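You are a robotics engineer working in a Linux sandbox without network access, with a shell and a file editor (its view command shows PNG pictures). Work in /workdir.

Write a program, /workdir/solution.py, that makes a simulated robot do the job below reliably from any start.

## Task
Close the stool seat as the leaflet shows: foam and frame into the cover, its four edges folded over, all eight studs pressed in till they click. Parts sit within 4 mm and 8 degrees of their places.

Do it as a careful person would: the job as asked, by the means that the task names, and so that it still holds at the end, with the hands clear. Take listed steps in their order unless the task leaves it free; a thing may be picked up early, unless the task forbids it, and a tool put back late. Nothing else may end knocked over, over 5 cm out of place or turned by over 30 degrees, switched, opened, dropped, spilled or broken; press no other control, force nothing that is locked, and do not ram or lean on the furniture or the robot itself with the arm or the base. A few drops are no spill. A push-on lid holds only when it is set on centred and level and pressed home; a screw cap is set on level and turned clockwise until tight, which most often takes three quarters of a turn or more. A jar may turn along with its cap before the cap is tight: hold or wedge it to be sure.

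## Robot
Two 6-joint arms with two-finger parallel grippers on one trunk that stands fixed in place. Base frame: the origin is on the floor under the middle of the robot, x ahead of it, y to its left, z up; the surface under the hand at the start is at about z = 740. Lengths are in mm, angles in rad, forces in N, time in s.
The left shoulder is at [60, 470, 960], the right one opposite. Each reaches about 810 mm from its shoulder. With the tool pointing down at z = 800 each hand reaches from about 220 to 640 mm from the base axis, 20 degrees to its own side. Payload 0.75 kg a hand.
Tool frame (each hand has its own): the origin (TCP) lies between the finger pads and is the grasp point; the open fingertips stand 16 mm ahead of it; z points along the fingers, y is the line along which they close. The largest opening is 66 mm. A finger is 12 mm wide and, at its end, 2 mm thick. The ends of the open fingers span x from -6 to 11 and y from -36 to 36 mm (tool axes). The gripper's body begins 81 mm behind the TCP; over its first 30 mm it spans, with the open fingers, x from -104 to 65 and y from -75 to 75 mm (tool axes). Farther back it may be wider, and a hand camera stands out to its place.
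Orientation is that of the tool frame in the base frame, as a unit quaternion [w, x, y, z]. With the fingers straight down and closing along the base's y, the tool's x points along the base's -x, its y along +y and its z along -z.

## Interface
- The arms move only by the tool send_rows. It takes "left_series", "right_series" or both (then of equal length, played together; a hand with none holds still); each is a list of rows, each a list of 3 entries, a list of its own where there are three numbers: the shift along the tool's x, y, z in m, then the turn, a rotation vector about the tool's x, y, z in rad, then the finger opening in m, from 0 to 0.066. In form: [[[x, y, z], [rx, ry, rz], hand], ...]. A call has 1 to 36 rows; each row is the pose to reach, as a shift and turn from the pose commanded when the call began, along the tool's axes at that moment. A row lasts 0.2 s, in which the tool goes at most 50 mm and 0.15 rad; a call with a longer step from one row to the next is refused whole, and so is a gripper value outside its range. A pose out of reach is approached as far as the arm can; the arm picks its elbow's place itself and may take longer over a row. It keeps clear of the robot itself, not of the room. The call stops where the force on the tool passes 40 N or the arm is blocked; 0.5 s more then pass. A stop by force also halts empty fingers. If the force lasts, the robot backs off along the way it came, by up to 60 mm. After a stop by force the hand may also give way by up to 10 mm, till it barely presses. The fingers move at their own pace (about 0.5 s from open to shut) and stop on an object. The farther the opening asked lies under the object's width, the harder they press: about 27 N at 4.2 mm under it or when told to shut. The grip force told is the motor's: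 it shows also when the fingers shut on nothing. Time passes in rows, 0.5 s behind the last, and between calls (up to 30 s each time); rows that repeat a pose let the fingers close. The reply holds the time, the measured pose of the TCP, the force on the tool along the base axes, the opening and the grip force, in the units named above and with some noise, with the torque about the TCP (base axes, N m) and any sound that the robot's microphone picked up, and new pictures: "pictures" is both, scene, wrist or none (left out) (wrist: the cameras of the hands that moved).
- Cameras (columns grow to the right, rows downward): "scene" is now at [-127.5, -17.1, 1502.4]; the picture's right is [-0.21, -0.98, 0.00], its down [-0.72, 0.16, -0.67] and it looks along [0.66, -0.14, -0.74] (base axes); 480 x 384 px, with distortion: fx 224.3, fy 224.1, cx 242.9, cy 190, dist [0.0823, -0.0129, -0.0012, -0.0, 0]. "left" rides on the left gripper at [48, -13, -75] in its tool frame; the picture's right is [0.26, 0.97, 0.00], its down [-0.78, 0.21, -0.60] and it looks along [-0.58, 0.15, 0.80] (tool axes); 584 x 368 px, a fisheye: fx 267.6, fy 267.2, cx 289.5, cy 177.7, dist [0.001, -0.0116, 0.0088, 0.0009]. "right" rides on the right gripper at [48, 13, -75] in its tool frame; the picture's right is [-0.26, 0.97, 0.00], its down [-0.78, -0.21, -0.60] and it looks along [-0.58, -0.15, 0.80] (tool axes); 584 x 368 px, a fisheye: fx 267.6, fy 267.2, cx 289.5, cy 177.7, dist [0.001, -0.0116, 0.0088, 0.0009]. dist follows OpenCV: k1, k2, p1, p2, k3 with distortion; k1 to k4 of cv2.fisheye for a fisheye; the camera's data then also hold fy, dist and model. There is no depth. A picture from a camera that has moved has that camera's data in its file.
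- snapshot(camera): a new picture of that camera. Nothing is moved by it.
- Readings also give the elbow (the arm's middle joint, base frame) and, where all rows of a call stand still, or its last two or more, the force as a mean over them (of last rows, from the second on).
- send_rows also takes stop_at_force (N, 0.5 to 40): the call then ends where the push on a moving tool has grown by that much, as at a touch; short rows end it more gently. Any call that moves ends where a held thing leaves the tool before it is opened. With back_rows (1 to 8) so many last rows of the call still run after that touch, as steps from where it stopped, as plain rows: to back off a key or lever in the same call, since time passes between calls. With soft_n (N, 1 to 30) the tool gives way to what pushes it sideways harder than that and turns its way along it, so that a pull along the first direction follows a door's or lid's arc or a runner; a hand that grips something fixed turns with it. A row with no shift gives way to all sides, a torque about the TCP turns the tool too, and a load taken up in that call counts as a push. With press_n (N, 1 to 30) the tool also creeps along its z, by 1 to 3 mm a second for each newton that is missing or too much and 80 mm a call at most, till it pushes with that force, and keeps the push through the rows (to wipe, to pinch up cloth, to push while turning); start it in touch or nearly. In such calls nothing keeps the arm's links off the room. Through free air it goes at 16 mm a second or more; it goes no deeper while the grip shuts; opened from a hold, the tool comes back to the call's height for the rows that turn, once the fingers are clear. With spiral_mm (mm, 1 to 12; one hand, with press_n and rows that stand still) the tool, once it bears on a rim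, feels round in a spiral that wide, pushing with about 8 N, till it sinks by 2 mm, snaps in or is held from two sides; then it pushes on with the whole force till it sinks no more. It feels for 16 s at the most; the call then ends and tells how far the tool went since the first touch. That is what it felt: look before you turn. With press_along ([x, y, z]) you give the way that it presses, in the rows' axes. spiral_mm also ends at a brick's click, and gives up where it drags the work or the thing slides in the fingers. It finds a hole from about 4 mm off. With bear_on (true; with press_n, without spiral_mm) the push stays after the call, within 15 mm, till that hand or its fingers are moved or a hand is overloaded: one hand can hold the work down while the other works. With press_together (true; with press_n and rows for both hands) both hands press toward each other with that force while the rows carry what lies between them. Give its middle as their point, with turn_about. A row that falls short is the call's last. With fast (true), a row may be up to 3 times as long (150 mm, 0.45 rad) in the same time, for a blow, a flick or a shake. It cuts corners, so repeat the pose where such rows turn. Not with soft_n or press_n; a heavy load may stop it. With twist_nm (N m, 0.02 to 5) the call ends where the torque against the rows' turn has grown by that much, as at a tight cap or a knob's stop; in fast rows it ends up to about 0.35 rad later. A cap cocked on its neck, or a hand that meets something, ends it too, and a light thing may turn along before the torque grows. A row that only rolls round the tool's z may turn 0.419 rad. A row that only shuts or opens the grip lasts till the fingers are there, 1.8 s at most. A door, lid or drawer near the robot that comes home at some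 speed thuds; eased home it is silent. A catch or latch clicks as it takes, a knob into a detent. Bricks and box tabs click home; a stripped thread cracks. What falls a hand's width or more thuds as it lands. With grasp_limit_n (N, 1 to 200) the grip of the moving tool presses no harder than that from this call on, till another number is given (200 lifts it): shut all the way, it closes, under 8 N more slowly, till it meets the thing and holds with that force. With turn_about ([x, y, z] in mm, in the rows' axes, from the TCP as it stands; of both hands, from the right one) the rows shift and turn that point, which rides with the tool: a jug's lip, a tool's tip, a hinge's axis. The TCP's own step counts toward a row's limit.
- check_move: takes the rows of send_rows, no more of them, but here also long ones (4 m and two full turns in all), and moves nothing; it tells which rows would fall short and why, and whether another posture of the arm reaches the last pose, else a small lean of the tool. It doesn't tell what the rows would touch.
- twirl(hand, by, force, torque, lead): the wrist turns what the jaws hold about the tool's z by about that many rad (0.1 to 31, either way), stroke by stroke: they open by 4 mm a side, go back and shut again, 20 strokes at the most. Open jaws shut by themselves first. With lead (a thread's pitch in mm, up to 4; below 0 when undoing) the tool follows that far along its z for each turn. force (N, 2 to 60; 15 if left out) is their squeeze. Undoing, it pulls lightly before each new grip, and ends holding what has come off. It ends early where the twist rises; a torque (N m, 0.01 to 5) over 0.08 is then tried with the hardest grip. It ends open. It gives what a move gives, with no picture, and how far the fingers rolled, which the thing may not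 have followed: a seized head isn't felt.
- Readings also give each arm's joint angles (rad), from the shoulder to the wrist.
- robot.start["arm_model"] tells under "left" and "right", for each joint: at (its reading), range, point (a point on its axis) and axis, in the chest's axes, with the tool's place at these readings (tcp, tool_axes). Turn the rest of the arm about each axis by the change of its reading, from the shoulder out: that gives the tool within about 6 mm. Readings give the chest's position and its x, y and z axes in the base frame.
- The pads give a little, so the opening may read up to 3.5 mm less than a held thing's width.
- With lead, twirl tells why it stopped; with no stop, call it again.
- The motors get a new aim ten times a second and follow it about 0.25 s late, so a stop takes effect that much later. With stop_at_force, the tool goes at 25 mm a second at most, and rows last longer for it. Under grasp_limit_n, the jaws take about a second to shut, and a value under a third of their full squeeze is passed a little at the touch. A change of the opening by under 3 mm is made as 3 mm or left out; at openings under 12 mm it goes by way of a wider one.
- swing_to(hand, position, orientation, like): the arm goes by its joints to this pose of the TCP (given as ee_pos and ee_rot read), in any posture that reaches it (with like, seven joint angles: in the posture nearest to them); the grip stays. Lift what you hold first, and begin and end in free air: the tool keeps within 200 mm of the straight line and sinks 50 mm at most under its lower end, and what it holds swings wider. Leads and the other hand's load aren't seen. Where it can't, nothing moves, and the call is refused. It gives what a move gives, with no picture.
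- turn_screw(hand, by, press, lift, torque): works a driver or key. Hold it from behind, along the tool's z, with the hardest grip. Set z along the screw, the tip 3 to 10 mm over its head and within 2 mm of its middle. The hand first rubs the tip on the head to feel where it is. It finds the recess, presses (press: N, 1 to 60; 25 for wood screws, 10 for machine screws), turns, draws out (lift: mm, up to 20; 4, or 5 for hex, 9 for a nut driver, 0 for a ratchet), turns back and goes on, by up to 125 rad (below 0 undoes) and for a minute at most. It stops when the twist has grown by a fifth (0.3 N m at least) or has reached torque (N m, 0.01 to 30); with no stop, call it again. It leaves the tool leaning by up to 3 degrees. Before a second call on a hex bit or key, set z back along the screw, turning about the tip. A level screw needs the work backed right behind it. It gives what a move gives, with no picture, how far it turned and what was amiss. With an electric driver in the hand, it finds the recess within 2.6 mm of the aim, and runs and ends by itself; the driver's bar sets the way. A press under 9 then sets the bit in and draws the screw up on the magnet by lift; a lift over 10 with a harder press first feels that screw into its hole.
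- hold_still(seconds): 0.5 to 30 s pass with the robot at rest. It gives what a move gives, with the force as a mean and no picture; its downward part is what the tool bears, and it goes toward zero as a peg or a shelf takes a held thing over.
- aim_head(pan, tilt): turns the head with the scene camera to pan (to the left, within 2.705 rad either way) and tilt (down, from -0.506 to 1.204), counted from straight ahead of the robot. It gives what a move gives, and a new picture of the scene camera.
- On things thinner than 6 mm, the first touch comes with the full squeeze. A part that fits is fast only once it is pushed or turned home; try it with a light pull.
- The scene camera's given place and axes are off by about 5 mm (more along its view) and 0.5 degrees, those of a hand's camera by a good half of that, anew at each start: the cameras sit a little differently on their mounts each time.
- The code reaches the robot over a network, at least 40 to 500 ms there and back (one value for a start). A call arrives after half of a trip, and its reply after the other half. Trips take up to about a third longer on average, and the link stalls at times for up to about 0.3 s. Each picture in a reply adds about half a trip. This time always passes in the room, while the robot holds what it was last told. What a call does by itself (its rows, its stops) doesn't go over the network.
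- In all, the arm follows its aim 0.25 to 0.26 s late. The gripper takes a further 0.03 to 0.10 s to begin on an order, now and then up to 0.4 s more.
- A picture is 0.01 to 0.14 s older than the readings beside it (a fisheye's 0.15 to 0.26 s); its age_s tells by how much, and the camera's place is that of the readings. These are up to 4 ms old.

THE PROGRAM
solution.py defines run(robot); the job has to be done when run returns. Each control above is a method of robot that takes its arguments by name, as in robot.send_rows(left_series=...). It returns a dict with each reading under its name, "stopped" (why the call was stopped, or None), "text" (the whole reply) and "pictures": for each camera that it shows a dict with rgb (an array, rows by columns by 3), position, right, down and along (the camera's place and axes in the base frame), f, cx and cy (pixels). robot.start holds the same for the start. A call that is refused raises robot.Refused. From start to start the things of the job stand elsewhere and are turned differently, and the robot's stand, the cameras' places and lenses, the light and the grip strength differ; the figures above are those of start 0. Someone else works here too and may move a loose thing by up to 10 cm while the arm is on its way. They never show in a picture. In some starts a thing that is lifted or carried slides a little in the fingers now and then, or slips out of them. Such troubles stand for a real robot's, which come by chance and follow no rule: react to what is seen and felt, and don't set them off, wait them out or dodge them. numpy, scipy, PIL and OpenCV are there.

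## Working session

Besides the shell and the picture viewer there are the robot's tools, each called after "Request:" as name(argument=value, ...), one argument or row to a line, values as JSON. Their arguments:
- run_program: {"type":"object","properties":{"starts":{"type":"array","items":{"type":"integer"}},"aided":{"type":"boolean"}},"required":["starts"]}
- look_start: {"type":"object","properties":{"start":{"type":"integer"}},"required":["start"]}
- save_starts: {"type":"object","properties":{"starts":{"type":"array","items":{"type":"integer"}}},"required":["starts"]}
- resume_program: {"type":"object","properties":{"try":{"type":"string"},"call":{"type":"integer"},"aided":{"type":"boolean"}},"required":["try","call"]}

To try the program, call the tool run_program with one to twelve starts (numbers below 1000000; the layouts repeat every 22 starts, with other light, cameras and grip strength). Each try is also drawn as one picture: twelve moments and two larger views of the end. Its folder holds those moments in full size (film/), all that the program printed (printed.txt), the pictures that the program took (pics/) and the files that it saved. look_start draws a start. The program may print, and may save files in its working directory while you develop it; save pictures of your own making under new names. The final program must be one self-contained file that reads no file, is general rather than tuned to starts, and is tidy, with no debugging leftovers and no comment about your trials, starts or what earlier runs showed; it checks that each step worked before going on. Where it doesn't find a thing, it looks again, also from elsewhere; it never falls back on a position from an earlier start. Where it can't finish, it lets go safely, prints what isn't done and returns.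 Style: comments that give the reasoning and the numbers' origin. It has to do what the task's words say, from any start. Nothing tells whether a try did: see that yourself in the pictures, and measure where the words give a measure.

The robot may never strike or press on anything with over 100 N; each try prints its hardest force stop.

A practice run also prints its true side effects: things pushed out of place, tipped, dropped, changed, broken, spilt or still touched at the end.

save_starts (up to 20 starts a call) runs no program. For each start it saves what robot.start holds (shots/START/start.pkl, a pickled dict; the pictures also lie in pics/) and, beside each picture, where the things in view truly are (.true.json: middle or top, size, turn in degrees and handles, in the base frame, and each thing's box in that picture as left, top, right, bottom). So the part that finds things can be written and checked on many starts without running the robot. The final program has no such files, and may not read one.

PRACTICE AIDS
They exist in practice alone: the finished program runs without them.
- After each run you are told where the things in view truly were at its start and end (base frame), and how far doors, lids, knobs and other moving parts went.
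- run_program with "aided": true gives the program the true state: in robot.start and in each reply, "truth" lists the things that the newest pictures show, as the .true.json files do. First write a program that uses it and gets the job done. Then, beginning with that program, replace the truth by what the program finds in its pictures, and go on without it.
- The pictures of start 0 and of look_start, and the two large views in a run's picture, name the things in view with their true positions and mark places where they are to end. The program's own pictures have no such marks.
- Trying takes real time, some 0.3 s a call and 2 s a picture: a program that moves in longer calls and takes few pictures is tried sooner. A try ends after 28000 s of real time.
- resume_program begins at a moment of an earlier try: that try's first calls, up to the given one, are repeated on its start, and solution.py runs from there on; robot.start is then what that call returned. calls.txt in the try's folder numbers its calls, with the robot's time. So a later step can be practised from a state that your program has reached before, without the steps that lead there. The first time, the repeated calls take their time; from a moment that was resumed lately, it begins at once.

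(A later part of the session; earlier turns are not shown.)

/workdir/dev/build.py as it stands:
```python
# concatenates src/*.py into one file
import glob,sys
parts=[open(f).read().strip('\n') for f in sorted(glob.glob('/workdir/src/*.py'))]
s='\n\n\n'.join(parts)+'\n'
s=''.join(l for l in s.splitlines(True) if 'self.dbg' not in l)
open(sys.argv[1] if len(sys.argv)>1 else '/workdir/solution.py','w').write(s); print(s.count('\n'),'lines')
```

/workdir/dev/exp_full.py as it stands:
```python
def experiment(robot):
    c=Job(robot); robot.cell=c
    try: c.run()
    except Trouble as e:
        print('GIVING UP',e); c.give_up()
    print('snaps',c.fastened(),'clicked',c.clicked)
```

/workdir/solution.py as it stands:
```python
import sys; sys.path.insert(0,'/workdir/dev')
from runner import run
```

Request:
resume_program(
  try="068_start82",
  call=244,
  aided=true,
)

```text
start 82: the program ran to its end; ended at 852 s after 107 calls; force stops 0; side effects: none; picture: runs/081_start82/film.png
truly, at the start (base frame, mm): sewn seat cover middle [376.0, -111.0, 764.0], turned -96.0 degrees; cored foam cushion middle [393.0, 264.0, 760.0], turned -10.0 degrees; webbed stool frame middle [384.0, -453.0, 750.0], turned 3.0 degrees; seat stud middle [548.0, 32.0, 754.0], turned 126.0 degrees; seat stud middle [786.0, -364.0, 754.0], turned -153.0 degrees; seat stud middle [648.0, -202.0, 754.0], turned -116.0 degrees; seat stud middle [736.0, -413.0, 754.0], turned 89.0 degrees; right cover edge middle [360.0, -271.0, 790.0], turned to 132.1 degrees (shut 0.0, open 140.0); notched rail middle [468.0, 735.0, 764.0], turned -90.0 degrees; long cleat middle [403.0, 822.0, 746.0], turned -90.0 degrees; back cover edge middle [521.0, -126.0, 790.0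], turned to 132.1 degrees (shut 0.0, open 140.0); front cover edge middle [232.0, -96.0, 790.0], turned to 132.1 degrees (shut 0.0, open 140.0); stud block middle [596.0, -410.0, 752.0], turned -90.0 degrees
truly, at the end (base frame, mm): sewn seat cover middle [377.0, -6.0, 764.0], turned -91.0 degrees; cored foam cushion middle [378.0, -7.0, 764.0], turned 89.0 degrees; webbed stool frame middle [376.0, -5.0, 794.0], turned 89.0 degrees; seat stud middle [663.0, 185.0, 754.0], turned 111.0 degrees; seat stud middle [605.0, 386.0, 754.0], turned -105.0 degrees; seat stud middle [637.0, 290.0, 750.0], turned -108.0 degrees; seat stud middle [786.0, -364.0, 754.0], turned -153.0 degrees; seat stud middle [581.0, -557.0, 754.0], turned 165.0 degrees; seat stud middle [662.0, -419.0, 750.0], turned 90.0 degrees; stud block middle [598.0, -410.0, 752.0], turned -90.0 degrees; right cover edge middle [375.0, -133.0, 803.0], turned to -0.0 degrees (shut 0.0, open 140.0); left cover edge middle [380.0, 122.0, 803.0], turned to -0.0 degrees (shut 0.0, open 140.0); stud block middle [585.0, 249.0, 752.0], turned -90.0 degrees; notched rail middle [468.0, 735.0, 764.0], turned -90.0 degrees
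truly, parts that move: right cover edge turns from 0 (shut) to 140 (open) degrees: 132.1 at the start, -0 to 132.1 on the way, -0 at the end; back cover edge turns from 0 (shut) to 140 (open) degrees: 132.1 at the start, -0 to 132.1 on the way, -0 at the end; front cover edge turns from 0 (shut) to 140 (open) degrees: 132.1 at the start, -0 to 132.1 on the way, -0 at the end; left cover edge turns from 0 (shut) to 140 (open) degrees: -0 at the start, -0 to -0 on the way, -0 at the end
stud stud(715.3 263.2 760.4 y146.7 t0.8) sure=True pin=8 687 [([720.0, 262.0, 754.0], 0, -171.0)]
   dragged left (620.1 291.6 773.7 y162.2 t20.3) [14.5 -5.  -5. ] 39.5 [([633.0, 288.0, 787.0], 15), ([596.0, -410.0, 752.0], 0)]
   a stud is not where it was [([689.0, 273.0, 750.0], 90, -109.0)]
  -> stud(677.4 279.0 749.2 y-28.0 t90.1) sure=True pin=12 646 [([689.0, 273.0, 750.0], 90, -109.0)]
   dragged left (583.5 307.8 776.3 y163.6 t19.7) [13.9 -4.1 -4.7] 39.5 [([596.0, 305.0, 787.0], 19), ([596.0, -410.0, 752.0], 0)]
  -> stud(624.9 290.1 748.1 y160.2 t89.4) sure=True pin=14 593 [([637.0, 290.0, 750.0], 90, -108.0)]
stud stud(731.7 -411.7 761.9 y-165.4 t0.2) sure=True pin=8 674 [([736.0, -413.0, 754.0], 0, 89.0)]
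   dragged right (632.2 -420.9 775.6 y5.0 t20.4) [15.2  2.  -5.4] 39.5 [([644.0, -421.0, 791.0], 14), ([585.0, 249.0, 752.0], 0)]
   a stud is not where it was [([718.0, -414.0, 750.0], 90, 92.0)]
  -> stud(706.8 -410.8 751.0 y-176.1 t89.5) sure=True pin=11 649 [([718.0, -414.0, 750.0], 90, 92.0)]
   dragged right (608.6 -419.0 776.1 y5.3 t19.7) [13.1  1.3 -5.5] 39.5 [([619.0, -421.0, 787.0], 19), ([585.0, 249.0, 752.0], 0)]
  -> stud(650.2 -415.2 750.6 y-177.8 t89.5) sure=True pin=12 593 [([662.0, -419.0, 750.0], 90, 90.0)]
calls 351 pics 20 real 178 s cpu 14
```

```bash
cd /workdir && cp dev/exp.py dev/exp_fetch.py && cp dev/exp_full.py dev/exp.py && python3 dev/build.py && awk 'length>120' solution.py; wc solution.py; python3 -c "import solution"; cp solution.py dev/solution_082.py; grep -n "dbg\|open(" solution.py
```

```text
2539 lines
  2539  16755 128893 solution.py
```

Request:
run_program(
  starts=[222,223,224,225,226,227,228,229,230,231,232,233],
)

```text
start 222: the program ran to its end; ended at 1676 s after 684 calls; force stops 0; side effects: none; picture: runs/082_start222/film.png
truly, at the start (base frame, mm): sewn seat cover middle [402.0, -26.0, 764.0], turned -97.0 degrees; cored foam cushion middle [342.0, 335.0, 760.0], turned 4.0 degrees; webbed stool frame middle [351.0, -339.0, 750.0], turned -8.0 degrees; seat stud middle [585.0, 94.0, 754.0], turned 151.0 degrees; seat stud middle [551.0, 443.0, 754.0], turned -6.0 degrees; seat stud middle [533.0, 174.0, 754.0], turned 135.0 degrees; seat stud middle [641.0, 206.0, 754.0], turned 112.0 degrees; seat stud middle [609.0, -174.0, 754.0], turned 101.0 degrees; seat stud middle [739.0, -346.0, 754.0], turned -21.0 degrees; seat stud middle [597.0, -220.0, 754.0], turned 54.0 degrees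; seat stud middle [485.0, -509.0, 754.0], turned -170.0 degrees; left cover edge middle [421.0, 134.0, 790.0], turned to 132.0 degrees (shut 0.0, open 140.0); front cover edge middle [257.0, -8.0, 790.0], turned to 132.0 degrees (shut 0.0, open 140.0); right cover edge middle [382.0, -185.0, 790.0], turned to 132.0 degrees (shut 0.0, open 140.0); back cover edge middle [546.0, -43.0, 790.0], turned to 132.0 degrees (shut 0.0, open 140.0); stud block middle [546.0, 300.0, 752.0], turned -90.0 degrees
truly, at the end (base frame, mm): sewn seat cover middle [361.0, 5.0, 764.0], turned -91.0 degrees; cored foam cushion middle [362.0, 5.0, 764.0], turned -91.0 degrees; webbed stool frame middle [362.0, 6.0, 794.0], turned -91.0 degrees; seat stud middle [261.0, 77.0, 806.0], turned -164.0 degrees; seat stud middle [305.0, 124.0, 806.0], turned 50.0 degrees; seat stud middle [465.0, 75.0, 806.0], turned 165.0 degrees; seat stud middle [421.0, 123.0, 806.0], turned 37.0 degrees; seat stud middle [418.0, -111.0, 806.0], turned 136.0 degrees; seat stud middle [463.0, -65.0, 806.0], turned 53.0 degrees; seat stud middle [259.0, -63.0, 806.0], turned 108.0 degrees; seat stud middle [302.0, -110.0, 806.0], turned -83.0 degrees; stud block middle [546.0, -360.0, 752.0], turned -90.0 degrees; stud block middle [546.0, 300.0, 752.0], turned -90.0 degrees; left cover edge middle [363.0, 133.0, 803.0], turned to -0.0 degrees (shut 0.0, open 140.0); right cover edge middle [360.0, -123.0, 803.0], turned to -0.0 degrees (shut 0.0, open 140.0); notched rail middle [418.0, 785.0, 764.0], turned -90.0 degrees
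truly, parts that move: left cover edge turns from 0 (shut) to 140 (open) degrees: 132 at the start, -0 to 132.6 on the way, -0 at the end; front cover edge turns from 0 (shut) to 140 (open) degrees: 132 at the start, -0 to 132.3 on the way, -0 at the end; right cover edge turns from 0 (shut) to 140 (open) degrees: 132 at the start, -0 to 132.7 on the way, -0 at the end; back cover edge turns from 0 (shut) to 140 (open) degrees: 132 at the start, -0 to 132.5 on the way, -0 at the end

start 223: the program ran to its end; ended at 1544 s after 760 calls; force stops 0; side effects: none; picture: runs/082_start223/film.png
truly, at the start (base frame, mm): sewn seat cover middle [394.0, -57.0, 764.0], turned -101.0 degrees; cored foam cushion middle [360.0, 262.0, 760.0], turned -4.0 degrees; webbed stool frame middle [344.0, -415.0, 750.0], turned -2.0 degrees; seat stud middle [689.0, 220.0, 754.0], turned -39.0 degrees; seat stud middle [613.0, 215.0, 754.0], turned -160.0 degrees; seat stud middle [614.0, 292.0, 754.0], turned -133.0 degrees; seat stud middle [554.0, 158.0, 754.0], turned -42.0 degrees; seat stud middle [692.0, -342.0, 754.0], turned 0.0 degrees; seat stud middle [621.0, -356.0, 754.0], turned -108.0 degrees; seat stud middle [606.0, -290.0, 754.0], turned -31.0 degrees; left cover edge middle [424.0, 101.0, 790.0], turned to 132.0 degrees (shut 0.0, open 140.0); front cover edge middle [251.0, -30.0, 790.0], turned to 132.0 degrees (shut 0.0, open 140.0); right cover edge middle [365.0, -215.0, 790.0], turned to 132.0 degrees (shut 0.0, open 140.0); back cover edge middle [537.0, -84.0, 790.0], turned to 132.0 degrees (shut 0.0, open 140.0); stud block middle [546.0, -360.0, 752.0], turned -90.0 degrees; leaflet middle [729.0, -29.0, 873.0], turned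 -94.0 degrees
truly, at the end (base frame, mm): sewn seat cover middle [370.0, 10.0, 764.0], turned -90.0 degrees; cored foam cushion middle [370.0, 8.0, 764.0], turned -90.0 degrees; webbed stool frame middle [370.0, 10.0, 794.0], turned 90.0 degrees; seat stud middle [471.0, 81.0, 806.0], turned -4.0 degrees; seat stud middle [427.0, 127.0, 806.0], turned -105.0 degrees; seat stud middle [267.0, 79.0, 806.0], turned 67.0 degrees; seat stud middle [311.0, 127.0, 806.0], turned 33.0 degrees; seat stud middle [472.0, -59.0, 806.0], turned -156.0 degrees; seat stud middle [429.0, -107.0, 806.0], turned 43.0 degrees; seat stud middle [313.0, -107.0, 806.0], turned -64.0 degrees; seat stud middle [268.0, -61.0, 806.0], turned 38.0 degrees; stud block middle [546.0, -360.0, 752.0], turned -90.0 degrees; left cover edge middle [369.0, 138.0, 803.0], turned to -0.0 degrees (shut 0.0, open 140.0); stud block middle [546.0, 300.0, 752.0], turned -90.0 degrees; right cover edge middle [370.0, -118.0, 803.0], turned to -0.0 degrees (shut 0.0, open 140.0); notched rail middle [418.0, 785.0, 764.0], turned -90.0 degrees
truly, parts that move: left cover edge turns from 0 (shut) to 140 (open) degrees: 132 at the start, -0 to 132.7 on the way, -0 at the end; front cover edge turns from 0 (shut) to 140 (open) degrees: 132 at the start, -0 to 132.4 on the way, -0 at the end; right cover edge turns from 0 (shut) to 140 (open) degrees: 132 at the start, -0 to 132.8 on the way, -0 at the end; back cover edge turns from 0 (shut) to 140 (open) degrees: 132 at the start, -0 to 132.6 on the way, -0 at the end
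setting a stud: a stud does not go into its hole

start 224: the program ran to its end; ended at 1383 s after 693 calls; force stops 0; side effects: none; picture: runs/082_start224/film.png
truly, at the start (base frame, mm): sewn seat cover middle [393.0, -56.0, 764.0], turned -82.0 degrees; cored foam cushion middle [357.0, 266.0, 760.0], turned -6.0 degrees; webbed stool frame middle [344.0, -467.0, 750.0], turned 174.0 degrees; seat stud middle [659.0, 417.0, 754.0], turned 165.0 degrees; seat stud middle [745.0, 297.0, 754.0], turned -15.0 degrees; seat stud middle [472.0, -290.0, 754.0], turned -70.0 degrees; seat stud middle [616.0, -396.0, 754.0], turned 83.0 degrees; seat stud middle [580.0, -234.0, 754.0], turned 90.0 degrees; right cover edge middle [414.0, -215.0, 790.0], turned to 132.0 degrees (shut 0.0, open 140.0); notched rail middle [418.0, 785.0, 764.0], turned -90.0 degrees; front cover edge middle [248.0, -76.0, 790.0], turned to 132.0 degrees (shut 0.0, open 140.0); long cleat middle [353.0, 872.0, 746.0], turned -90.0 degrees; stud block middle [546.0, -360.0, 752.0], turned -90.0 degrees; back cover edge middle [537.0, -37.0, 790.0], turned to 132.0 degrees (shut 0.0, open 140.0)
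truly, at the end (base frame, mm): sewn seat cover middle [371.0, -3.0, 764.0], turned -91.0 degrees; cored foam cushion middle [372.0, -4.0, 764.0], turned -91.0 degrees; webbed stool frame middle [371.0, -2.0, 794.0], turned -91.0 degrees; seat stud middle [431.0, 114.0, 806.0], turned -88.0 degrees; seat stud middle [270.0, 70.0, 806.0], turned -8.0 degrees; seat stud middle [315.0, 116.0, 806.0], turned 21.0 degrees; seat stud middle [474.0, 66.0, 806.0], turned -97.0 degrees; seat stud middle [311.0, -118.0, 806.0], turned 101.0 degrees; seat stud middle [472.0, -74.0, 806.0], turned 164.0 degrees; seat stud middle [427.0, -120.0, 806.0], turned 21.0 degrees; seat stud middle [268.0, -70.0, 806.0], turned -19.0 degrees; stud block middle [546.0, -360.0, 752.0], turned -90.0 degrees; stud block middle [546.0, 300.0, 752.0], turned -90.0 degrees; right cover edge middle [369.0, -131.0, 803.0], turned to -0.0 degrees (shut 0.0, open 140.0); left cover edge middle [373.0, 125.0, 803.0], turned to -0.0 degrees (shut 0.0, open 140.0); notched rail middle [418.0, 785.0, 764.0], turned -90.0 degrees
truly, parts that move: right cover edge turns from 0 (shut) to 140 (open) degrees: 132 at the start, -0 to 132.7 on the way, -0 at the end; front cover edge turns from 0 (shut) to 140 (open) degrees: 132 at the start, -0 to 132.4 on the way, -0 at the end; back cover edge turns from 0 (shut) to 140 (open) degrees: 132 at the start, -0 to 132.5 on the way, -0 at the end; left cover edge turns from 0 (shut) to 140 (open) degrees: 132 at the start, -0 to 132.6 on the way, -0 at the end

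start 225: the program ran to its end; ended at 1915 s after 807 calls; force stops 1, the hardest at 40 N; side effects: none; picture: runs/082_start225/film.png
truly, at the start (base frame, mm): sewn seat cover middle [395.0, -44.0, 764.0], turned -87.0 degrees; cored foam cushion middle [358.0, 252.0, 760.0], turned 1.0 degrees; webbed stool frame middle [350.0, -344.0, 750.0], turned -5.0 degrees; seat stud middle [546.0, 142.0, 754.0], turned -169.0 degrees; seat stud middle [419.0, 413.0, 754.0], turned -101.0 degrees; seat stud middle [616.0, 126.0, 754.0], turned 36.0 degrees; seat stud middle [505.0, 193.0, 754.0], turned 175.0 degrees; seat stud middle [612.0, -363.0, 754.0], turned 164.0 degrees; seat stud middle [603.0, -203.0, 754.0], turned -97.0 degrees; seat stud middle [691.0, -310.0, 754.0], turned -27.0 degrees; right cover edge middle [402.0, -204.0, 790.0], turned to 132.0 degrees (shut 0.0, open 140.0); stud block middle [546.0, -360.0, 752.0], turned -90.0 degrees; left cover edge middle [387.0, 117.0, 790.0], turned to 132.0 degrees (shut 0.0, open 140.0); front cover edge middle [249.0, -50.0, 790.0], turned to 132.0 degrees (shut 0.0, open 140.0); back cover edge middle [540.0, -37.0, 790.0], turned to 132.0 degrees (shut 0.0, open 140.0)
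truly, at the end (base frame, mm): sewn seat cover middle [367.0, 7.0, 764.0], turned -88.0 degrees; cored foam cushion middle [366.0, 5.0, 764.0], turned -88.0 degrees; webbed stool frame middle [365.0, 8.0, 794.0], turned -88.0 degrees; seat stud middle [261.0, 75.0, 806.0], turned -83.0 degrees; seat stud middle [304.0, 123.0, 806.0], turned 75.0 degrees; seat stud middle [420.0, 126.0, 806.0], turned 91.0 degrees; seat stud middle [465.0, 81.0, 806.0], turned -15.0 degrees; seat stud middle [311.0, -111.0, 806.0], turned -157.0 degrees; seat stud middle [427.0, -108.0, 806.0], turned -169.0 degrees; seat stud middle [265.0, -65.0, 806.0], turned 28.0 degrees; seat stud middle [469.0, -59.0, 806.0], turned 15.0 degrees; stud block middle [546.0, -360.0, 752.0], turned -90.0 degrees; left cover edge middle [363.0, 135.0, 803.0], turned to -0.0 degrees (shut 0.0, open 140.0); right cover edge middle [370.0, -121.0, 803.0], turned to -0.0 degrees (shut 0.0, open 140.0); stud block middle [564.0, 286.0, 752.0], turned -85.0 degrees; notched rail middle [418.0, 785.0, 764.0], turned -90.0 degrees
truly, parts that move: right cover edge turns from 0 (shut) to 140 (open) degrees: 132 at the start, -0 to 132.8 on the way, -0 at the end; left cover edge turns from 0 (shut) to 140 (open) degrees: 132 at the start, -0 to 132.7 on the way, -0 at the end; front cover edge turns from 0 (shut) to 140 (open) degrees: 132 at the start, -0 to 132.4 on the way, -0 at the end; back cover edge turns from 0 (shut) to 140 (open) degrees: 132 at the start, -0 to 132.6 on the way, -0 at the end
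setting a stud: a stud is not where it was
setting a stud: a stud is not where it was
pressing a stud: the right arm was stopped: stopped in row 2 (right hand): the force on the tool passed its limit at 40 N (the readings are from after the stop); the commanded pose is now the measured one
getting clear: it found no way there; nothing moved

start 226: the program ran to its end; ended at 1824 s after 807 calls; force stops 0; side effects: none; picture: runs/082_start226/film.png
truly, at the start (base frame, mm): sewn seat cover middle [378.0, -67.0, 764.0], turned -91.0 degrees; cored foam cushion middle [352.0, 225.0, 760.0], turned 5.0 degrees; webbed stool frame middle [326.0, -389.0, 750.0], turned -3.0 degrees; seat stud middle [555.0, 129.0, 754.0], turned 94.0 degrees; seat stud middle [556.0, 49.0, 754.0], turned -79.0 degrees; seat stud middle [728.0, 268.0, 754.0], turned 87.0 degrees; seat stud middle [605.0, 276.0, 754.0], turned -161.0 degrees; seat stud middle [604.0, -395.0, 754.0], turned -162.0 degrees; seat stud middle [580.0, -302.0, 754.0], turned 74.0 degrees; seat stud middle [625.0, -398.0, 754.0], turned 81.0 degrees; right cover edge middle [375.0, -227.0, 790.0], turned to 132.0 degrees (shut 0.0, open 140.0); left cover edge middle [381.0, 94.0, 790.0], turned to 132.0 degrees (shut 0.0, open 140.0); stud block middle [545.0, -429.0, 752.0], turned -78.0 degrees; front cover edge middle [232.0, -64.0, 790.0], turned to 132.0 degrees (shut 0.0, open 140.0); back cover edge middle [523.0, -69.0, 790.0], turned to 132.0 degrees (shut 0.0, open 140.0); stud block middle [546.0, 250.0, 752.0], turned -90.0 degrees
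truly, at the end (base frame, mm): sewn seat cover middle [379.0, 7.0, 764.0], turned -91.0 degrees; cored foam cushion middle [379.0, 5.0, 764.0], turned 89.0 degrees; webbed stool frame middle [380.0, 6.0, 794.0], turned -91.0 degrees; seat stud middle [439.0, 122.0, 806.0], turned -13.0 degrees; seat stud middle [483.0, 75.0, 806.0], turned -101.0 degrees; seat stud middle [279.0, 78.0, 806.0], turned 70.0 degrees; seat stud middle [323.0, 124.0, 806.0], turned -95.0 degrees; seat stud middle [320.0, -110.0, 806.0], turned 1.0 degrees; seat stud middle [481.0, -65.0, 806.0], turned 99.0 degrees; seat stud middle [277.0, -62.0, 806.0], turned 29.0 degrees; seat stud middle [436.0, -112.0, 806.0], turned -163.0 degrees; stud block middle [545.0, -429.0, 752.0], turned -78.0 degrees; left cover edge middle [380.0, 135.0, 803.0], turned to -0.0 degrees (shut 0.0, open 140.0); right cover edge middle [377.0, -121.0, 803.0], turned to -0.0 degrees (shut 0.0, open 140.0); stud block middle [546.0, 251.0, 752.0], turned -90.0 degrees; notched rail middle [418.0, 735.0, 764.0], turned -90.0 degrees
truly, parts that move: right cover edge turns from 0 (shut) to 140 (open) degrees: 132 at the start, -0 to 132.8 on the way, -0 at the end; left cover edge turns from 0 (shut) to 140 (open) degrees: 132 at the start, -0 to 132.7 on the way, -0 at the end; front cover edge turns from 0 (shut) to 140 (open) degrees: 132 at the start, -0 to 132.4 on the way, -0 at the end; back cover edge turns from 0 (shut) to 140 (open) degrees: 132 at the start, -0 to 132.6 on the way, -0 at the end
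setting a stud: a stud is not where it was
setting a stud: a stud is not in its hole
setting a stud: a stud is not where it was

start 227: the program ran to its end; ended at 1824 s after 790 calls; force stops 0; side effects: none; picture: runs/082_start227/film.png
truly, at the start (base frame, mm): sewn seat cover middle [376.0, 13.0, 764.0], turned -95.0 degrees; cored foam cushion middle [339.0, 360.0, 760.0], turned 172.0 degrees; webbed stool frame middle [332.0, -383.0, 750.0], turned 2.0 degrees; seat stud middle [598.0, 219.0, 754.0], turned -80.0 degrees; seat stud middle [614.0, 283.0, 754.0], turned -157.0 degrees; seat stud middle [550.0, 111.0, 754.0], turned 67.0 degrees; seat stud middle [643.0, -380.0, 754.0], turned -162.0 degrees; seat stud middle [594.0, -175.0, 754.0], turned 155.0 degrees; seat stud middle [424.0, -225.0, 754.0], turned -23.0 degrees; seat stud middle [617.0, -333.0, 754.0], turned 146.0 degrees; notched rail middle [418.0, 785.0, 764.0], turned -90.0 degrees; right cover edge middle [363.0, -146.0, 790.0], turned to 132.0 degrees (shut 0.0, open 140.0); long cleat middle [353.0, 872.0, 746.0], turned -90.0 degrees; back cover edge middle [521.0, 2.0, 790.0], turned to 132.0 degrees (shut 0.0, open 140.0); front cover edge middle [230.0, 25.0, 790.0], turned to 132.0 degrees (shut 0.0, open 140.0); stud block middle [556.0, -370.0, 752.0], turned -87.0 degrees
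truly, at the end (base frame, mm): sewn seat cover middle [371.0, -2.0, 764.0], turned -90.0 degrees; cored foam cushion middle [372.0, -3.0, 764.0], turned 90.0 degrees; webbed stool frame middle [371.0, -3.0, 794.0], turned 90.0 degrees; seat stud middle [473.0, 67.0, 806.0], turned -156.0 degrees; seat stud middle [429.0, 114.0, 806.0], turned -173.0 degrees; seat stud middle [269.0, 66.0, 806.0], turned 56.0 degrees; seat stud middle [313.0, 113.0, 806.0], turned 9.0 degrees; seat stud middle [474.0, -73.0, 806.0], turned -128.0 degrees; seat stud middle [270.0, -74.0, 806.0], turned 102.0 degrees; seat stud middle [314.0, -121.0, 806.0], turned -24.0 degrees; seat stud middle [430.0, -120.0, 806.0], turned 67.0 degrees; stud block middle [556.0, -370.0, 752.0], turned -87.0 degrees; stud block middle [546.0, 300.0, 752.0], turned -90.0 degrees; right cover edge middle [371.0, -130.0, 803.0], turned to -0.0 degrees (shut 0.0, open 140.0); left cover edge middle [370.0, 125.0, 803.0], turned to -0.0 degrees (shut 0.0, open 140.0); notched rail middle [418.0, 785.0, 764.0], turned -90.0 degrees
truly, parts that move: right cover edge turns from 0 (shut) to 140 (open) degrees: 132 at the start, -0 to 140 on the way, -0 at the end; back cover edge turns from 0 (shut) to 140 (open) degrees: 132 at the start, -0 to 132.5 on the way, -0 at the end; front cover edge turns from 0 (shut) to 140 (open) degrees: 132 at the start, -0 to 140 on the way, -0 at the end; left cover edge turns from 0 (shut) to 140 (open) degrees: 132 at the start, -0 to 132.8 on the way, -0 at the end
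putting the frame in: the frame has slipped out of the fingers
setting a stud: an eyelet does not show
setting a stud: an eyelet does not show

start 228: the program ran to its end; ended at 1499 s after 694 calls; force stops 0; side effects: none; picture: runs/082_start228/film.png
truly, at the start (base frame, mm): sewn seat cover middle [461.0, -52.0, 764.0], turned -89.0 degrees; cored foam cushion middle [387.0, 305.0, 760.0], turned 7.0 degrees; webbed stool frame middle [377.0, -413.0, 750.0], turned -2.0 degrees; seat stud middle [606.0, 121.0, 754.0], turned -96.0 degrees; seat stud middle [599.0, 424.0, 754.0], turned -34.0 degrees; seat stud middle [721.0, 304.0, 754.0], turned -158.0 degrees; seat stud middle [589.0, 180.0, 754.0], turned -106.0 degrees; seat stud middle [533.0, -395.0, 750.0], turned 88.0 degrees; seat stud middle [750.0, -403.0, 754.0], turned 82.0 degrees; seat stud middle [643.0, -177.0, 754.0], turned -118.0 degrees; seat stud middle [639.0, -414.0, 754.0], turned -101.0 degrees; front cover edge middle [315.0, -55.0, 790.0], turned to 132.0 degrees (shut 0.0, open 140.0); right cover edge middle [464.0, -212.0, 790.0], turned to 132.0 degrees (shut 0.0, open 140.0); left cover edge middle [457.0, 108.0, 790.0], turned to 132.0 degrees (shut 0.0, open 140.0); back cover edge middle [606.0, -49.0, 790.0], turned to 132.0 degrees (shut 0.0, open 140.0)
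truly, at the end (base frame, mm): sewn seat cover middle [372.0, -9.0, 764.0], turned -90.0 degrees; cored foam cushion middle [373.0, -10.0, 764.0], turned -90.0 degrees; webbed stool frame middle [373.0, -10.0, 794.0], turned 90.0 degrees; seat stud middle [430.0, 108.0, 806.0], turned -60.0 degrees; seat stud middle [271.0, 60.0, 806.0], turned 11.0 degrees; seat stud middle [475.0, 61.0, 806.0], turned -151.0 degrees; seat stud middle [314.0, 107.0, 806.0], turned -39.0 degrees; seat stud middle [475.0, -79.0, 806.0], turned -59.0 degrees; seat stud middle [431.0, -126.0, 806.0], turned -173.0 degrees; seat stud middle [271.0, -80.0, 806.0], turned -4.0 degrees; seat stud middle [315.0, -127.0, 806.0], turned -56.0 degrees; stud block middle [577.0, -386.0, 752.0], turned -97.0 degrees; right cover edge middle [372.0, -137.0, 803.0], turned to -0.0 degrees (shut 0.0, open 140.0); left cover edge middle [372.0, 118.0, 803.0], turned to -0.0 degrees (shut 0.0, open 140.0); stud block middle [596.0, 300.0, 752.0], turned -90.0 degrees; notched rail middle [468.0, 785.0, 764.0], turned -90.0 degrees
truly, parts that move: front cover edge turns from 0 (shut) to 140 (open) degrees: 132 at the start, -0 to 132.3 on the way, -0 at the end; right cover edge turns from 0 (shut) to 140 (open) degrees: 132 at the start, -0 to 132.7 on the way, -0 at the end; left cover edge turns from 0 (shut) to 140 (open) degrees: 132 at the start, -0 to 132.6 on the way, -0 at the end; back cover edge turns from 0 (shut) to 140 (open) degrees: 132 at the start, -0 to 132.5 on the way, -0 at the end

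start 229: the program ran to its end; ended at 1687 s after 822 calls; force stops 0; side effects: none; picture: runs/082_start229/film.png
truly, at the start (base frame, mm): sewn seat cover middle [395.0, -94.0, 764.0], turned -93.0 degrees; cored foam cushion middle [376.0, 300.0, 760.0], turned 1.0 degrees; webbed stool frame middle [410.0, -427.0, 750.0], turned 1.0 degrees; seat stud middle [601.0, 9.0, 754.0], turned -119.0 degrees; seat stud middle [725.0, 311.0, 754.0], turned -6.0 degrees; seat stud middle [637.0, -47.0, 754.0], turned -14.0 degrees; seat stud middle [658.0, -346.0, 754.0], turned -41.0 degrees; seat stud middle [584.0, -280.0, 754.0], turned 27.0 degrees; left cover edge middle [402.0, 66.0, 790.0], turned to 132.0 degrees (shut 0.0, open 140.0); front cover edge middle [250.0, -87.0, 790.0], turned to 132.0 degrees (shut 0.0, open 140.0); right cover edge middle [388.0, -254.0, 790.0], turned to 132.0 degrees (shut 0.0, open 140.0); back cover edge middle [540.0, -100.0, 790.0], turned to 132.0 degrees (shut 0.0, open 140.0); stud block middle [596.0, 250.0, 752.0], turned -90.0 degrees
truly, at the end (base frame, mm): sewn seat cover middle [368.0, 5.0, 764.0], turned -89.0 degrees; cored foam cushion middle [369.0, 3.0, 764.0], turned -89.0 degrees; webbed stool frame middle [369.0, 6.0, 794.0], turned 91.0 degrees; seat stud middle [470.0, 78.0, 806.0], turned -68.0 degrees; seat stud middle [309.0, 121.0, 806.0], turned 21.0 degrees; seat stud middle [425.0, 124.0, 806.0], turned 31.0 degrees; seat stud middle [266.0, 74.0, 806.0], turned 125.0 degrees; seat stud middle [268.0, -66.0, 806.0], turned 54.0 degrees; seat stud middle [429.0, -110.0, 806.0], turned -78.0 degrees; seat stud middle [313.0, -113.0, 806.0], turned -156.0 degrees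; seat stud middle [472.0, -62.0, 806.0], turned -84.0 degrees; stud block middle [596.0, -410.0, 752.0], turned -90.0 degrees; left cover edge middle [366.0, 133.0, 803.0], turned to -0.0 degrees (shut 0.0, open 140.0); right cover edge middle [371.0, -123.0, 803.0], turned to -0.0 degrees (shut 0.0, open 140.0); notched rail middle [468.0, 735.0, 764.0], turned -90.0 degrees; stud block middle [597.0, 250.0, 752.0], turned -91.0 degrees
truly, parts that move: left cover edge turns from 0 (shut) to 140 (open) degrees: 132 at the start, -0 to 132.6 on the way, -0 at the end; front cover edge turns from 0 (shut) to 140 (open) degrees: 132 at the start, -0 to 132.4 on the way, -0 at the end; right cover edge turns from 0 (shut) to 140 (open) degrees: 132 at the start, -0 to 132.7 on the way, -0 at the end; back cover edge turns from 0 (shut) to 140 (open) degrees: 132 at the start, -0 to 132.5 on the way, -0 at the end
setting a stud: a stud is not in its hole
setting a stud: a stud is harder to get at than it seemed
setting a stud: a stud is not where it was
setting a stud: a stud is not where it was
setting a stud: a stud is not where it was

start 230: the program ran to its end; ended at 1567 s after 670 calls; force stops 0; side effects: none; picture: runs/082_start230/film.png
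truly, at the start (base frame, mm): sewn seat cover middle [376.0, -21.0, 764.0], turned -87.0 degrees; cored foam cushion middle [338.0, 346.0, 760.0], turned -5.0 degrees; webbed stool frame middle [338.0, -387.0, 750.0], turned -4.0 degrees; seat stud middle [651.0, 337.0, 754.0], turned -11.0 degrees; seat stud middle [609.0, 374.0, 754.0], turned 74.0 degrees; seat stud middle [493.0, 167.0, 754.0], turned 109.0 degrees; seat stud middle [637.0, 295.0, 754.0], turned 166.0 degrees; seat stud middle [658.0, -322.0, 754.0], turned -25.0 degrees; seat stud middle [579.0, -133.0, 754.0], turned 109.0 degrees; seat stud middle [611.0, -210.0, 754.0], turned 163.0 degrees; left cover edge middle [367.0, 139.0, 790.0], turned to 132.0 degrees (shut 0.0, open 140.0); right cover edge middle [385.0, -182.0, 790.0], turned to 132.0 degrees (shut 0.0, open 140.0); front cover edge middle [231.0, -30.0, 790.0], turned to 132.0 degrees (shut 0.0, open 140.0); back cover edge middle [521.0, -13.0, 790.0], turned to 132.0 degrees (shut 0.0, open 140.0); stud block middle [546.0, -360.0, 752.0], turned -90.0 degrees; stud block middle [546.0, 300.0, 752.0], turned -90.0 degrees
truly, at the end (base frame, mm): sewn seat cover middle [365.0, 6.0, 764.0], turned -89.0 degrees; cored foam cushion middle [367.0, 4.0, 764.0], turned -89.0 degrees; webbed stool frame middle [366.0, 7.0, 794.0], turned 91.0 degrees; seat stud middle [467.0, 79.0, 806.0], turned -80.0 degrees; seat stud middle [422.0, 125.0, 806.0], turned 51.0 degrees; seat stud middle [306.0, 123.0, 806.0], turned -165.0 degrees; seat stud middle [263.0, 75.0, 806.0], turned 132.0 degrees; seat stud middle [311.0, -111.0, 806.0], turned -93.0 degrees; seat stud middle [470.0, -61.0, 806.0], turned 10.0 degrees; seat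 stud middle [266.0, -65.0, 806.0], turned 53.0 degrees; seat stud middle [427.0, -109.0, 806.0], turned 176.0 degrees; stud block middle [546.0, -360.0, 752.0], turned -90.0 degrees; stud block middle [546.0, 300.0, 752.0], turned -90.0 degrees; left cover edge middle [363.0, 134.0, 803.0], turned to -0.0 degrees (shut 0.0, open 140.0); right cover edge middle [368.0, -122.0, 803.0], turned to -0.0 degrees (shut 0.0, open 140.0); notched rail middle [418.0, 785.0, 764.0], turned -90.0 degrees
truly, parts that move: left cover edge turns from 0 (shut) to 140 (open) degrees: 132 at the start, -0 to 132.6 on the way, -0 at the end; right cover edge turns from 0 (shut) to 140 (open) degrees: 132 at the start, -0 to 132.7 on the way, -0 at the end; front cover edge turns from 0 (shut) to 140 (open) degrees: 132 at the start, -0 to 132.4 on the way, -0 at the end; back cover edge turns from 0 (shut) to 140 (open) degrees: 132 at the start, -0 to 132.5 on the way, -0 at the end

start 231: the program ran to its end; ended at 1652 s after 829 calls; force stops 1, the hardest at 40 N; side effects: none; picture: runs/082_start231/film.png
truly, at the start (base frame, mm): sewn seat cover middle [378.0, -65.0, 764.0], turned -92.0 degrees; cored foam cushion middle [403.0, 260.0, 760.0], turned 8.0 degrees; webbed stool frame middle [403.0, -382.0, 750.0], turned -2.0 degrees; seat stud middle [702.0, 217.0, 754.0], turned -120.0 degrees; seat stud middle [642.0, 235.0, 754.0], turned -50.0 degrees; seat stud middle [738.0, 324.0, 754.0], turned -102.0 degrees; seat stud middle [675.0, -368.0, 754.0], turned 46.0 degrees; seat stud middle [695.0, -549.0, 754.0], turned -50.0 degrees; seat stud middle [749.0, -329.0, 754.0], turned -42.0 degrees; left cover edge middle [384.0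, 96.0, 790.0], turned to 132.0 degrees (shut 0.0, open 140.0); right cover edge middle [372.0, -225.0, 790.0], turned to 132.0 degrees (shut 0.0, open 140.0); front cover edge middle [232.0, -59.0, 790.0], turned to 132.0 degrees (shut 0.0, open 140.0); stud block middle [596.0, -410.0, 752.0], turned -90.0 degrees; back cover edge middle [523.0, -70.0, 790.0], turned to 132.0 degrees (shut 0.0, open 140.0); leaflet middle [691.0, -75.0, 873.0], turned -92.0 degrees; stud block middle [596.0, 250.0, 752.0], turned -90.0 degrees
truly, at the end (base frame, mm): sewn seat cover middle [372.0, 4.0, 764.0], turned -90.0 degrees; cored foam cushion middle [372.0, 1.0, 764.0], turned -90.0 degrees; webbed stool frame middle [372.0, 4.0, 794.0], turned -90.0 degrees; seat stud middle [473.0, 74.0, 806.0], turned -83.0 degrees; seat stud middle [313.0, 120.0, 806.0], turned -74.0 degrees; seat stud middle [429.0, 121.0, 806.0], turned -54.0 degrees; seat stud middle [269.0, 73.0, 806.0], turned -79.0 degrees; seat stud middle [474.0, -66.0, 806.0], turned 137.0 degrees; seat stud middle [270.0, -67.0, 806.0], turned 95.0 degrees; seat stud middle [314.0, -114.0, 806.0], turned -98.0 degrees; seat stud middle [430.0, -113.0, 806.0], turned -1.0 degrees; left cover edge middle [371.0, 131.0, 803.0], turned to -0.0 degrees (shut 0.0, open 140.0); stud block middle [596.0, -410.0, 752.0], turned -90.0 degrees; right cover edge middle [372.0, -124.0, 803.0], turned to -0.0 degrees (shut 0.0, open 140.0); notched rail middle [468.0, 735.0, 764.0], turned -90.0 degrees; stud block middle [596.0, 250.0, 752.0], turned -90.0 degrees
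truly, parts that move: left cover edge turns from 0 (shut) to 140 (open) degrees: 132 at the start, -0 to 132.6 on the way, -0 at the end; right cover edge turns from 0 (shut) to 140 (open) degrees: 132 at the start, -0 to 132.7 on the way, -0 at the end; front cover edge turns from 0 (shut) to 140 (open) degrees: 132 at the start, -0 to 132.3 on the way, -0 at the end; back cover edge turns from 0 (shut) to 140 (open) degrees: 132 at the start, -0 to 132.5 on the way, -0 at the end
setting a stud: an eyelet does not show
setting a stud: a stud is not in its hole
setting a stud: a stud is not where it was
setting a stud: a stud is not where it was
setting a stud: a stud is not where it was
setting a stud: no grip took a stud where it lay
setting a stud: a stud is harder to get at than it seemed
setting a stud: a stud is not where it was
pressing a stud: the right arm was stopped: stopped in row 2 (right hand): the force on the tool passed its limit at 40 N (the readings are from after the stop); the commanded pose is now the measured one

start 232: the program ran to its end; ended at 1236 s after 628 calls; force stops 0; side effects: none; picture: runs/082_start232/film.png
truly, at the start (base frame, mm): sewn seat cover middle [420.0, -39.0, 764.0], turned 101.0 degrees; cored foam cushion middle [379.0, 298.0, 760.0], turned 100.0 degrees; webbed stool frame middle [384.0, -383.0, 750.0], turned 6.0 degrees; seat stud middle [730.0, 227.0, 754.0], turned 10.0 degrees; seat stud middle [620.0, 187.0, 761.0], turned 136.0 degrees; seat stud middle [615.0, 387.0, 754.0], turned 119.0 degrees; seat stud middle [678.0, 277.0, 754.0], turned 172.0 degrees; seat stud middle [713.0, -421.0, 754.0], turned 82.0 degrees; seat stud middle [774.0, -322.0, 754.0], turned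 87.0 degrees; seat stud middle [646.0, -411.0, 754.0], turned -98.0 degrees; right cover edge middle [390.0, 119.0, 790.0], turned to 132.1 degrees (shut 0.0, open 140.0); back cover edge middle [278.0, -66.0, 790.0], turned to 132.1 degrees (shut 0.0, open 140.0); front cover edge middle [563.0, -11.0, 790.0], turned to 132.1 degrees (shut 0.0, open 140.0); left cover edge middle [451.0, -196.0, 790.0], turned to 132.1 degrees (shut 0.0, open 140.0); stud block middle [596.0, 250.0, 752.0], turned -90.0 degrees
truly, at the end (base frame, mm): sewn seat cover middle [373.0, -9.0, 764.0], turned 93.0 degrees; cored foam cushion middle [375.0, -11.0, 764.0], turned -87.0 degrees; webbed stool frame middle [374.0, -9.0, 794.0], turned -87.0 degrees; seat stud middle [472.0, 65.0, 806.0], turned 29.0 degrees; seat stud middle [268.0, 56.0, 806.0], turned 121.0 degrees; seat stud middle [310.0, 105.0, 806.0], turned 74.0 degrees; seat stud middle [426.0, 110.0, 806.0], turned 180.0 degrees; seat stud middle [275.0, -84.0, 806.0], turned 109.0 degrees; seat stud middle [437.0, -123.0, 806.0], turned -164.0 degrees; seat stud middle [479.0, -74.0, 806.0], turned 162.0 degrees; seat stud middle [321.0, -129.0, 806.0], turned 34.0 degrees; stud block middle [596.0, -410.0, 752.0], turned -90.0 degrees; left cover edge middle [379.0, -137.0, 803.0], turned to -0.0 degrees (shut 0.0, open 140.0); right cover edge middle [367.0, 118.0, 803.0], turned to -0.0 degrees (shut 0.0, open 140.0); notched rail middle [468.0, 735.0, 764.0], turned -90.0 degrees; stud block middle [595.0, 250.0, 752.0], turned -90.0 degrees
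truly, parts that move: right cover edge turns from 0 (shut) to 140 (open) degrees: 132.1 at the start, -0 to 132.6 on the way, -0 at the end; back cover edge turns from 0 (shut) to 140 (open) degrees: 132.1 at the start, -0 to 132.4 on the way, -0 at the end; front cover edge turns from 0 (shut) to 140 (open) degrees: 132.1 at the start, -0 to 132.6 on the way, -0 at the end; left cover edge turns from 0 (shut) to 140 (open) degrees: 132.1 at the start, -0 to 132.7 on the way, -0 at the end

start 233: the program ran to its end; ended at 1329 s after 628 calls; force stops 0; side effects: none; picture: runs/082_start233/film.png
truly, at the start (base frame, mm): sewn seat cover middle [364.0, 16.0, 764.0], turned -90.0 degrees; cored foam cushion middle [350.0, 349.0, 760.0], turned 5.0 degrees; webbed stool frame middle [365.0, -323.0, 750.0], turned -2.0 degrees; seat stud middle [529.0, 469.0, 754.0], turned 146.0 degrees; seat stud middle [676.0, 377.0, 754.0], turned -17.0 degrees; seat stud middle [557.0, 160.0, 754.0], turned 128.0 degrees; seat stud middle [682.0, 250.0, 754.0], turned -131.0 degrees; seat stud middle [629.0, -308.0, 754.0], turned 122.0 degrees; seat stud middle [670.0, -375.0, 754.0], turned -61.0 degrees; seat stud middle [444.0, -503.0, 754.0], turned -151.0 degrees; seat stud middle [555.0, -214.0, 754.0], turned -75.0 degrees; left cover edge middle [365.0, 177.0, 790.0], turned to 132.0 degrees (shut 0.0, open 140.0); right cover edge middle [363.0, -144.0, 790.0], turned to 132.0 degrees (shut 0.0, open 140.0); back cover edge middle [510.0, 15.0, 790.0], turned to 132.0 degrees (shut 0.0, open 140.0); front cover edge middle [219.0, 17.0, 790.0], turned to 132.0 degrees (shut 0.0, open 140.0); stud block middle [546.0, 300.0, 752.0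], turned -90.0 degrees
truly, at the end (base frame, mm): sewn seat cover middle [366.0, -11.0, 764.0], turned -91.0 degrees; cored foam cushion middle [368.0, -11.0, 764.0], turned -91.0 degrees; webbed stool frame middle [366.0, -10.0, 794.0], turned -91.0 degrees; seat stud middle [310.0, 108.0, 806.0], turned 71.0 degrees; seat stud middle [426.0, 106.0, 806.0], turned 19.0 degrees; seat stud middle [265.0, 61.0, 806.0], turned -164.0 degrees; seat stud middle [469.0, 58.0, 806.0], turned -94.0 degrees; seat stud middle [467.0, -82.0, 806.0], turned -176.0 degrees; seat stud middle [422.0, -128.0, 806.0], turned 63.0 degrees; seat stud middle [306.0, -126.0, 806.0], turned -77.0 degrees; seat stud middle [263.0, -79.0, 806.0], turned -31.0 degrees; stud block middle [546.0, -360.0, 752.0], turned -90.0 degrees; stud block middle [546.0, 300.0, 752.0], turned -90.0 degrees; right cover edge middle [364.0, -139.0, 803.0], turned to -0.0 degrees (shut 0.0, open 140.0); left cover edge middle [368.0, 117.0, 803.0], turned to -0.0 degrees (shut 0.0, open 140.0); notched rail middle [418.0, 785.0, 764.0], turned -90.0 degrees
truly, parts that move: left cover edge turns from 0 (shut) to 140 (open) degrees: 132 at the start, -0 to 132.6 on the way, -0 at the end; right cover edge turns from 0 (shut) to 140 (open) degrees: 132 at the start, -0 to 132.7 on the way, -0 at the end; back cover edge turns from 0 (shut) to 140 (open) degrees: 132 at the start, -0 to 132.5 on the way, -0 at the end; front cover edge turns from 0 (shut) to 140 (open) degrees: 132 at the start, -0 to 132.3 on the way, -0 at the end
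```

```bash
cd /workdir && for s in 225 231; do echo == $s; ls runs/082_start$s | head; n=$(grep -n -i "stop" runs/082_start$s/calls.txt | head -3); echo "$n" | cut -c1-300; done; head -5 runs/082_start225/calls.txt | cut -c1-300; grep -n swing runs/082_start225/calls.txt runs/082_start231/calls.txt | cut -c1-200
```

```text
== 225
calls.txt
film
film.png
pics
printed.txt
solution.py

== 231
calls.txt
film
film.png
pics
printed.txt
solution.py

1 1.4 s aim_head
2 4.4 s send_rows
3 5.6 s swing_to
4 9.8 s send_rows
5 11.0 s swing_to
runs/082_start225/calls.txt:3:3 5.6 s swing_to
runs/082_start225/calls.txt:5:5 11.0 s swing_to
runs/082_start225/calls.txt:267:267 722.1 s swing_to
runs/082_start225/calls.txt:270:270 732.5 s swing_to
runs/082_start225/calls.txt:472:472 1145.8 s swing_to
runs/082_start225/calls.txt:474:474 1150.2 s swing_to
runs/082_start225/calls.txt:659:659 1574.6 s swing_to
runs/082_start231/calls.txt:3:3 4.5 s swing_to
runs/082_start231/calls.txt:5:5 9.3 s swing_to
runs/082_start231/calls.txt:264:264 596.1 s swing_to
runs/082_start231/calls.txt:266:266 600.7 s swing_to
runs/082_start231/calls.txt:326:326 689.3 s swing_to
runs/082_start231/calls.txt:328:328 695.1 s swing_to
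runs/082_start231/calls.txt:497:497 984.0 s swing_to
runs/082_start231/calls.txt:498:498 984.8 s swing_to
runs/082_start231/calls.txt:503:503 998.7 s swing_to
runs/082_start231/calls.txt:504:504 999.5 s swing_to
runs/082_start231/calls.txt:509:509 1013.7 s swing_to
runs/082_start231/calls.txt:510:510 1014.5 s swing_to
runs/082_start231/calls.txt:535:535 1077.0 s swing_to
runs/082_start231/calls.txt:537:537 1082.6 s swing_to
runs/082_start231/calls.txt:572:572 1163.4 s swing_to
runs/082_start231/calls.txt:574:574 1169.0 s swing_to
runs/082_start231/calls.txt:578:578 1176.9 s swing_to
runs/082_start231/calls.txt:580:580 1180.7 s swing_to
runs/082_start231/calls.txt:719:719 1441.6 s swing_to
runs/082_start231/calls.txt:721:721 1447.2 s swing_to
```

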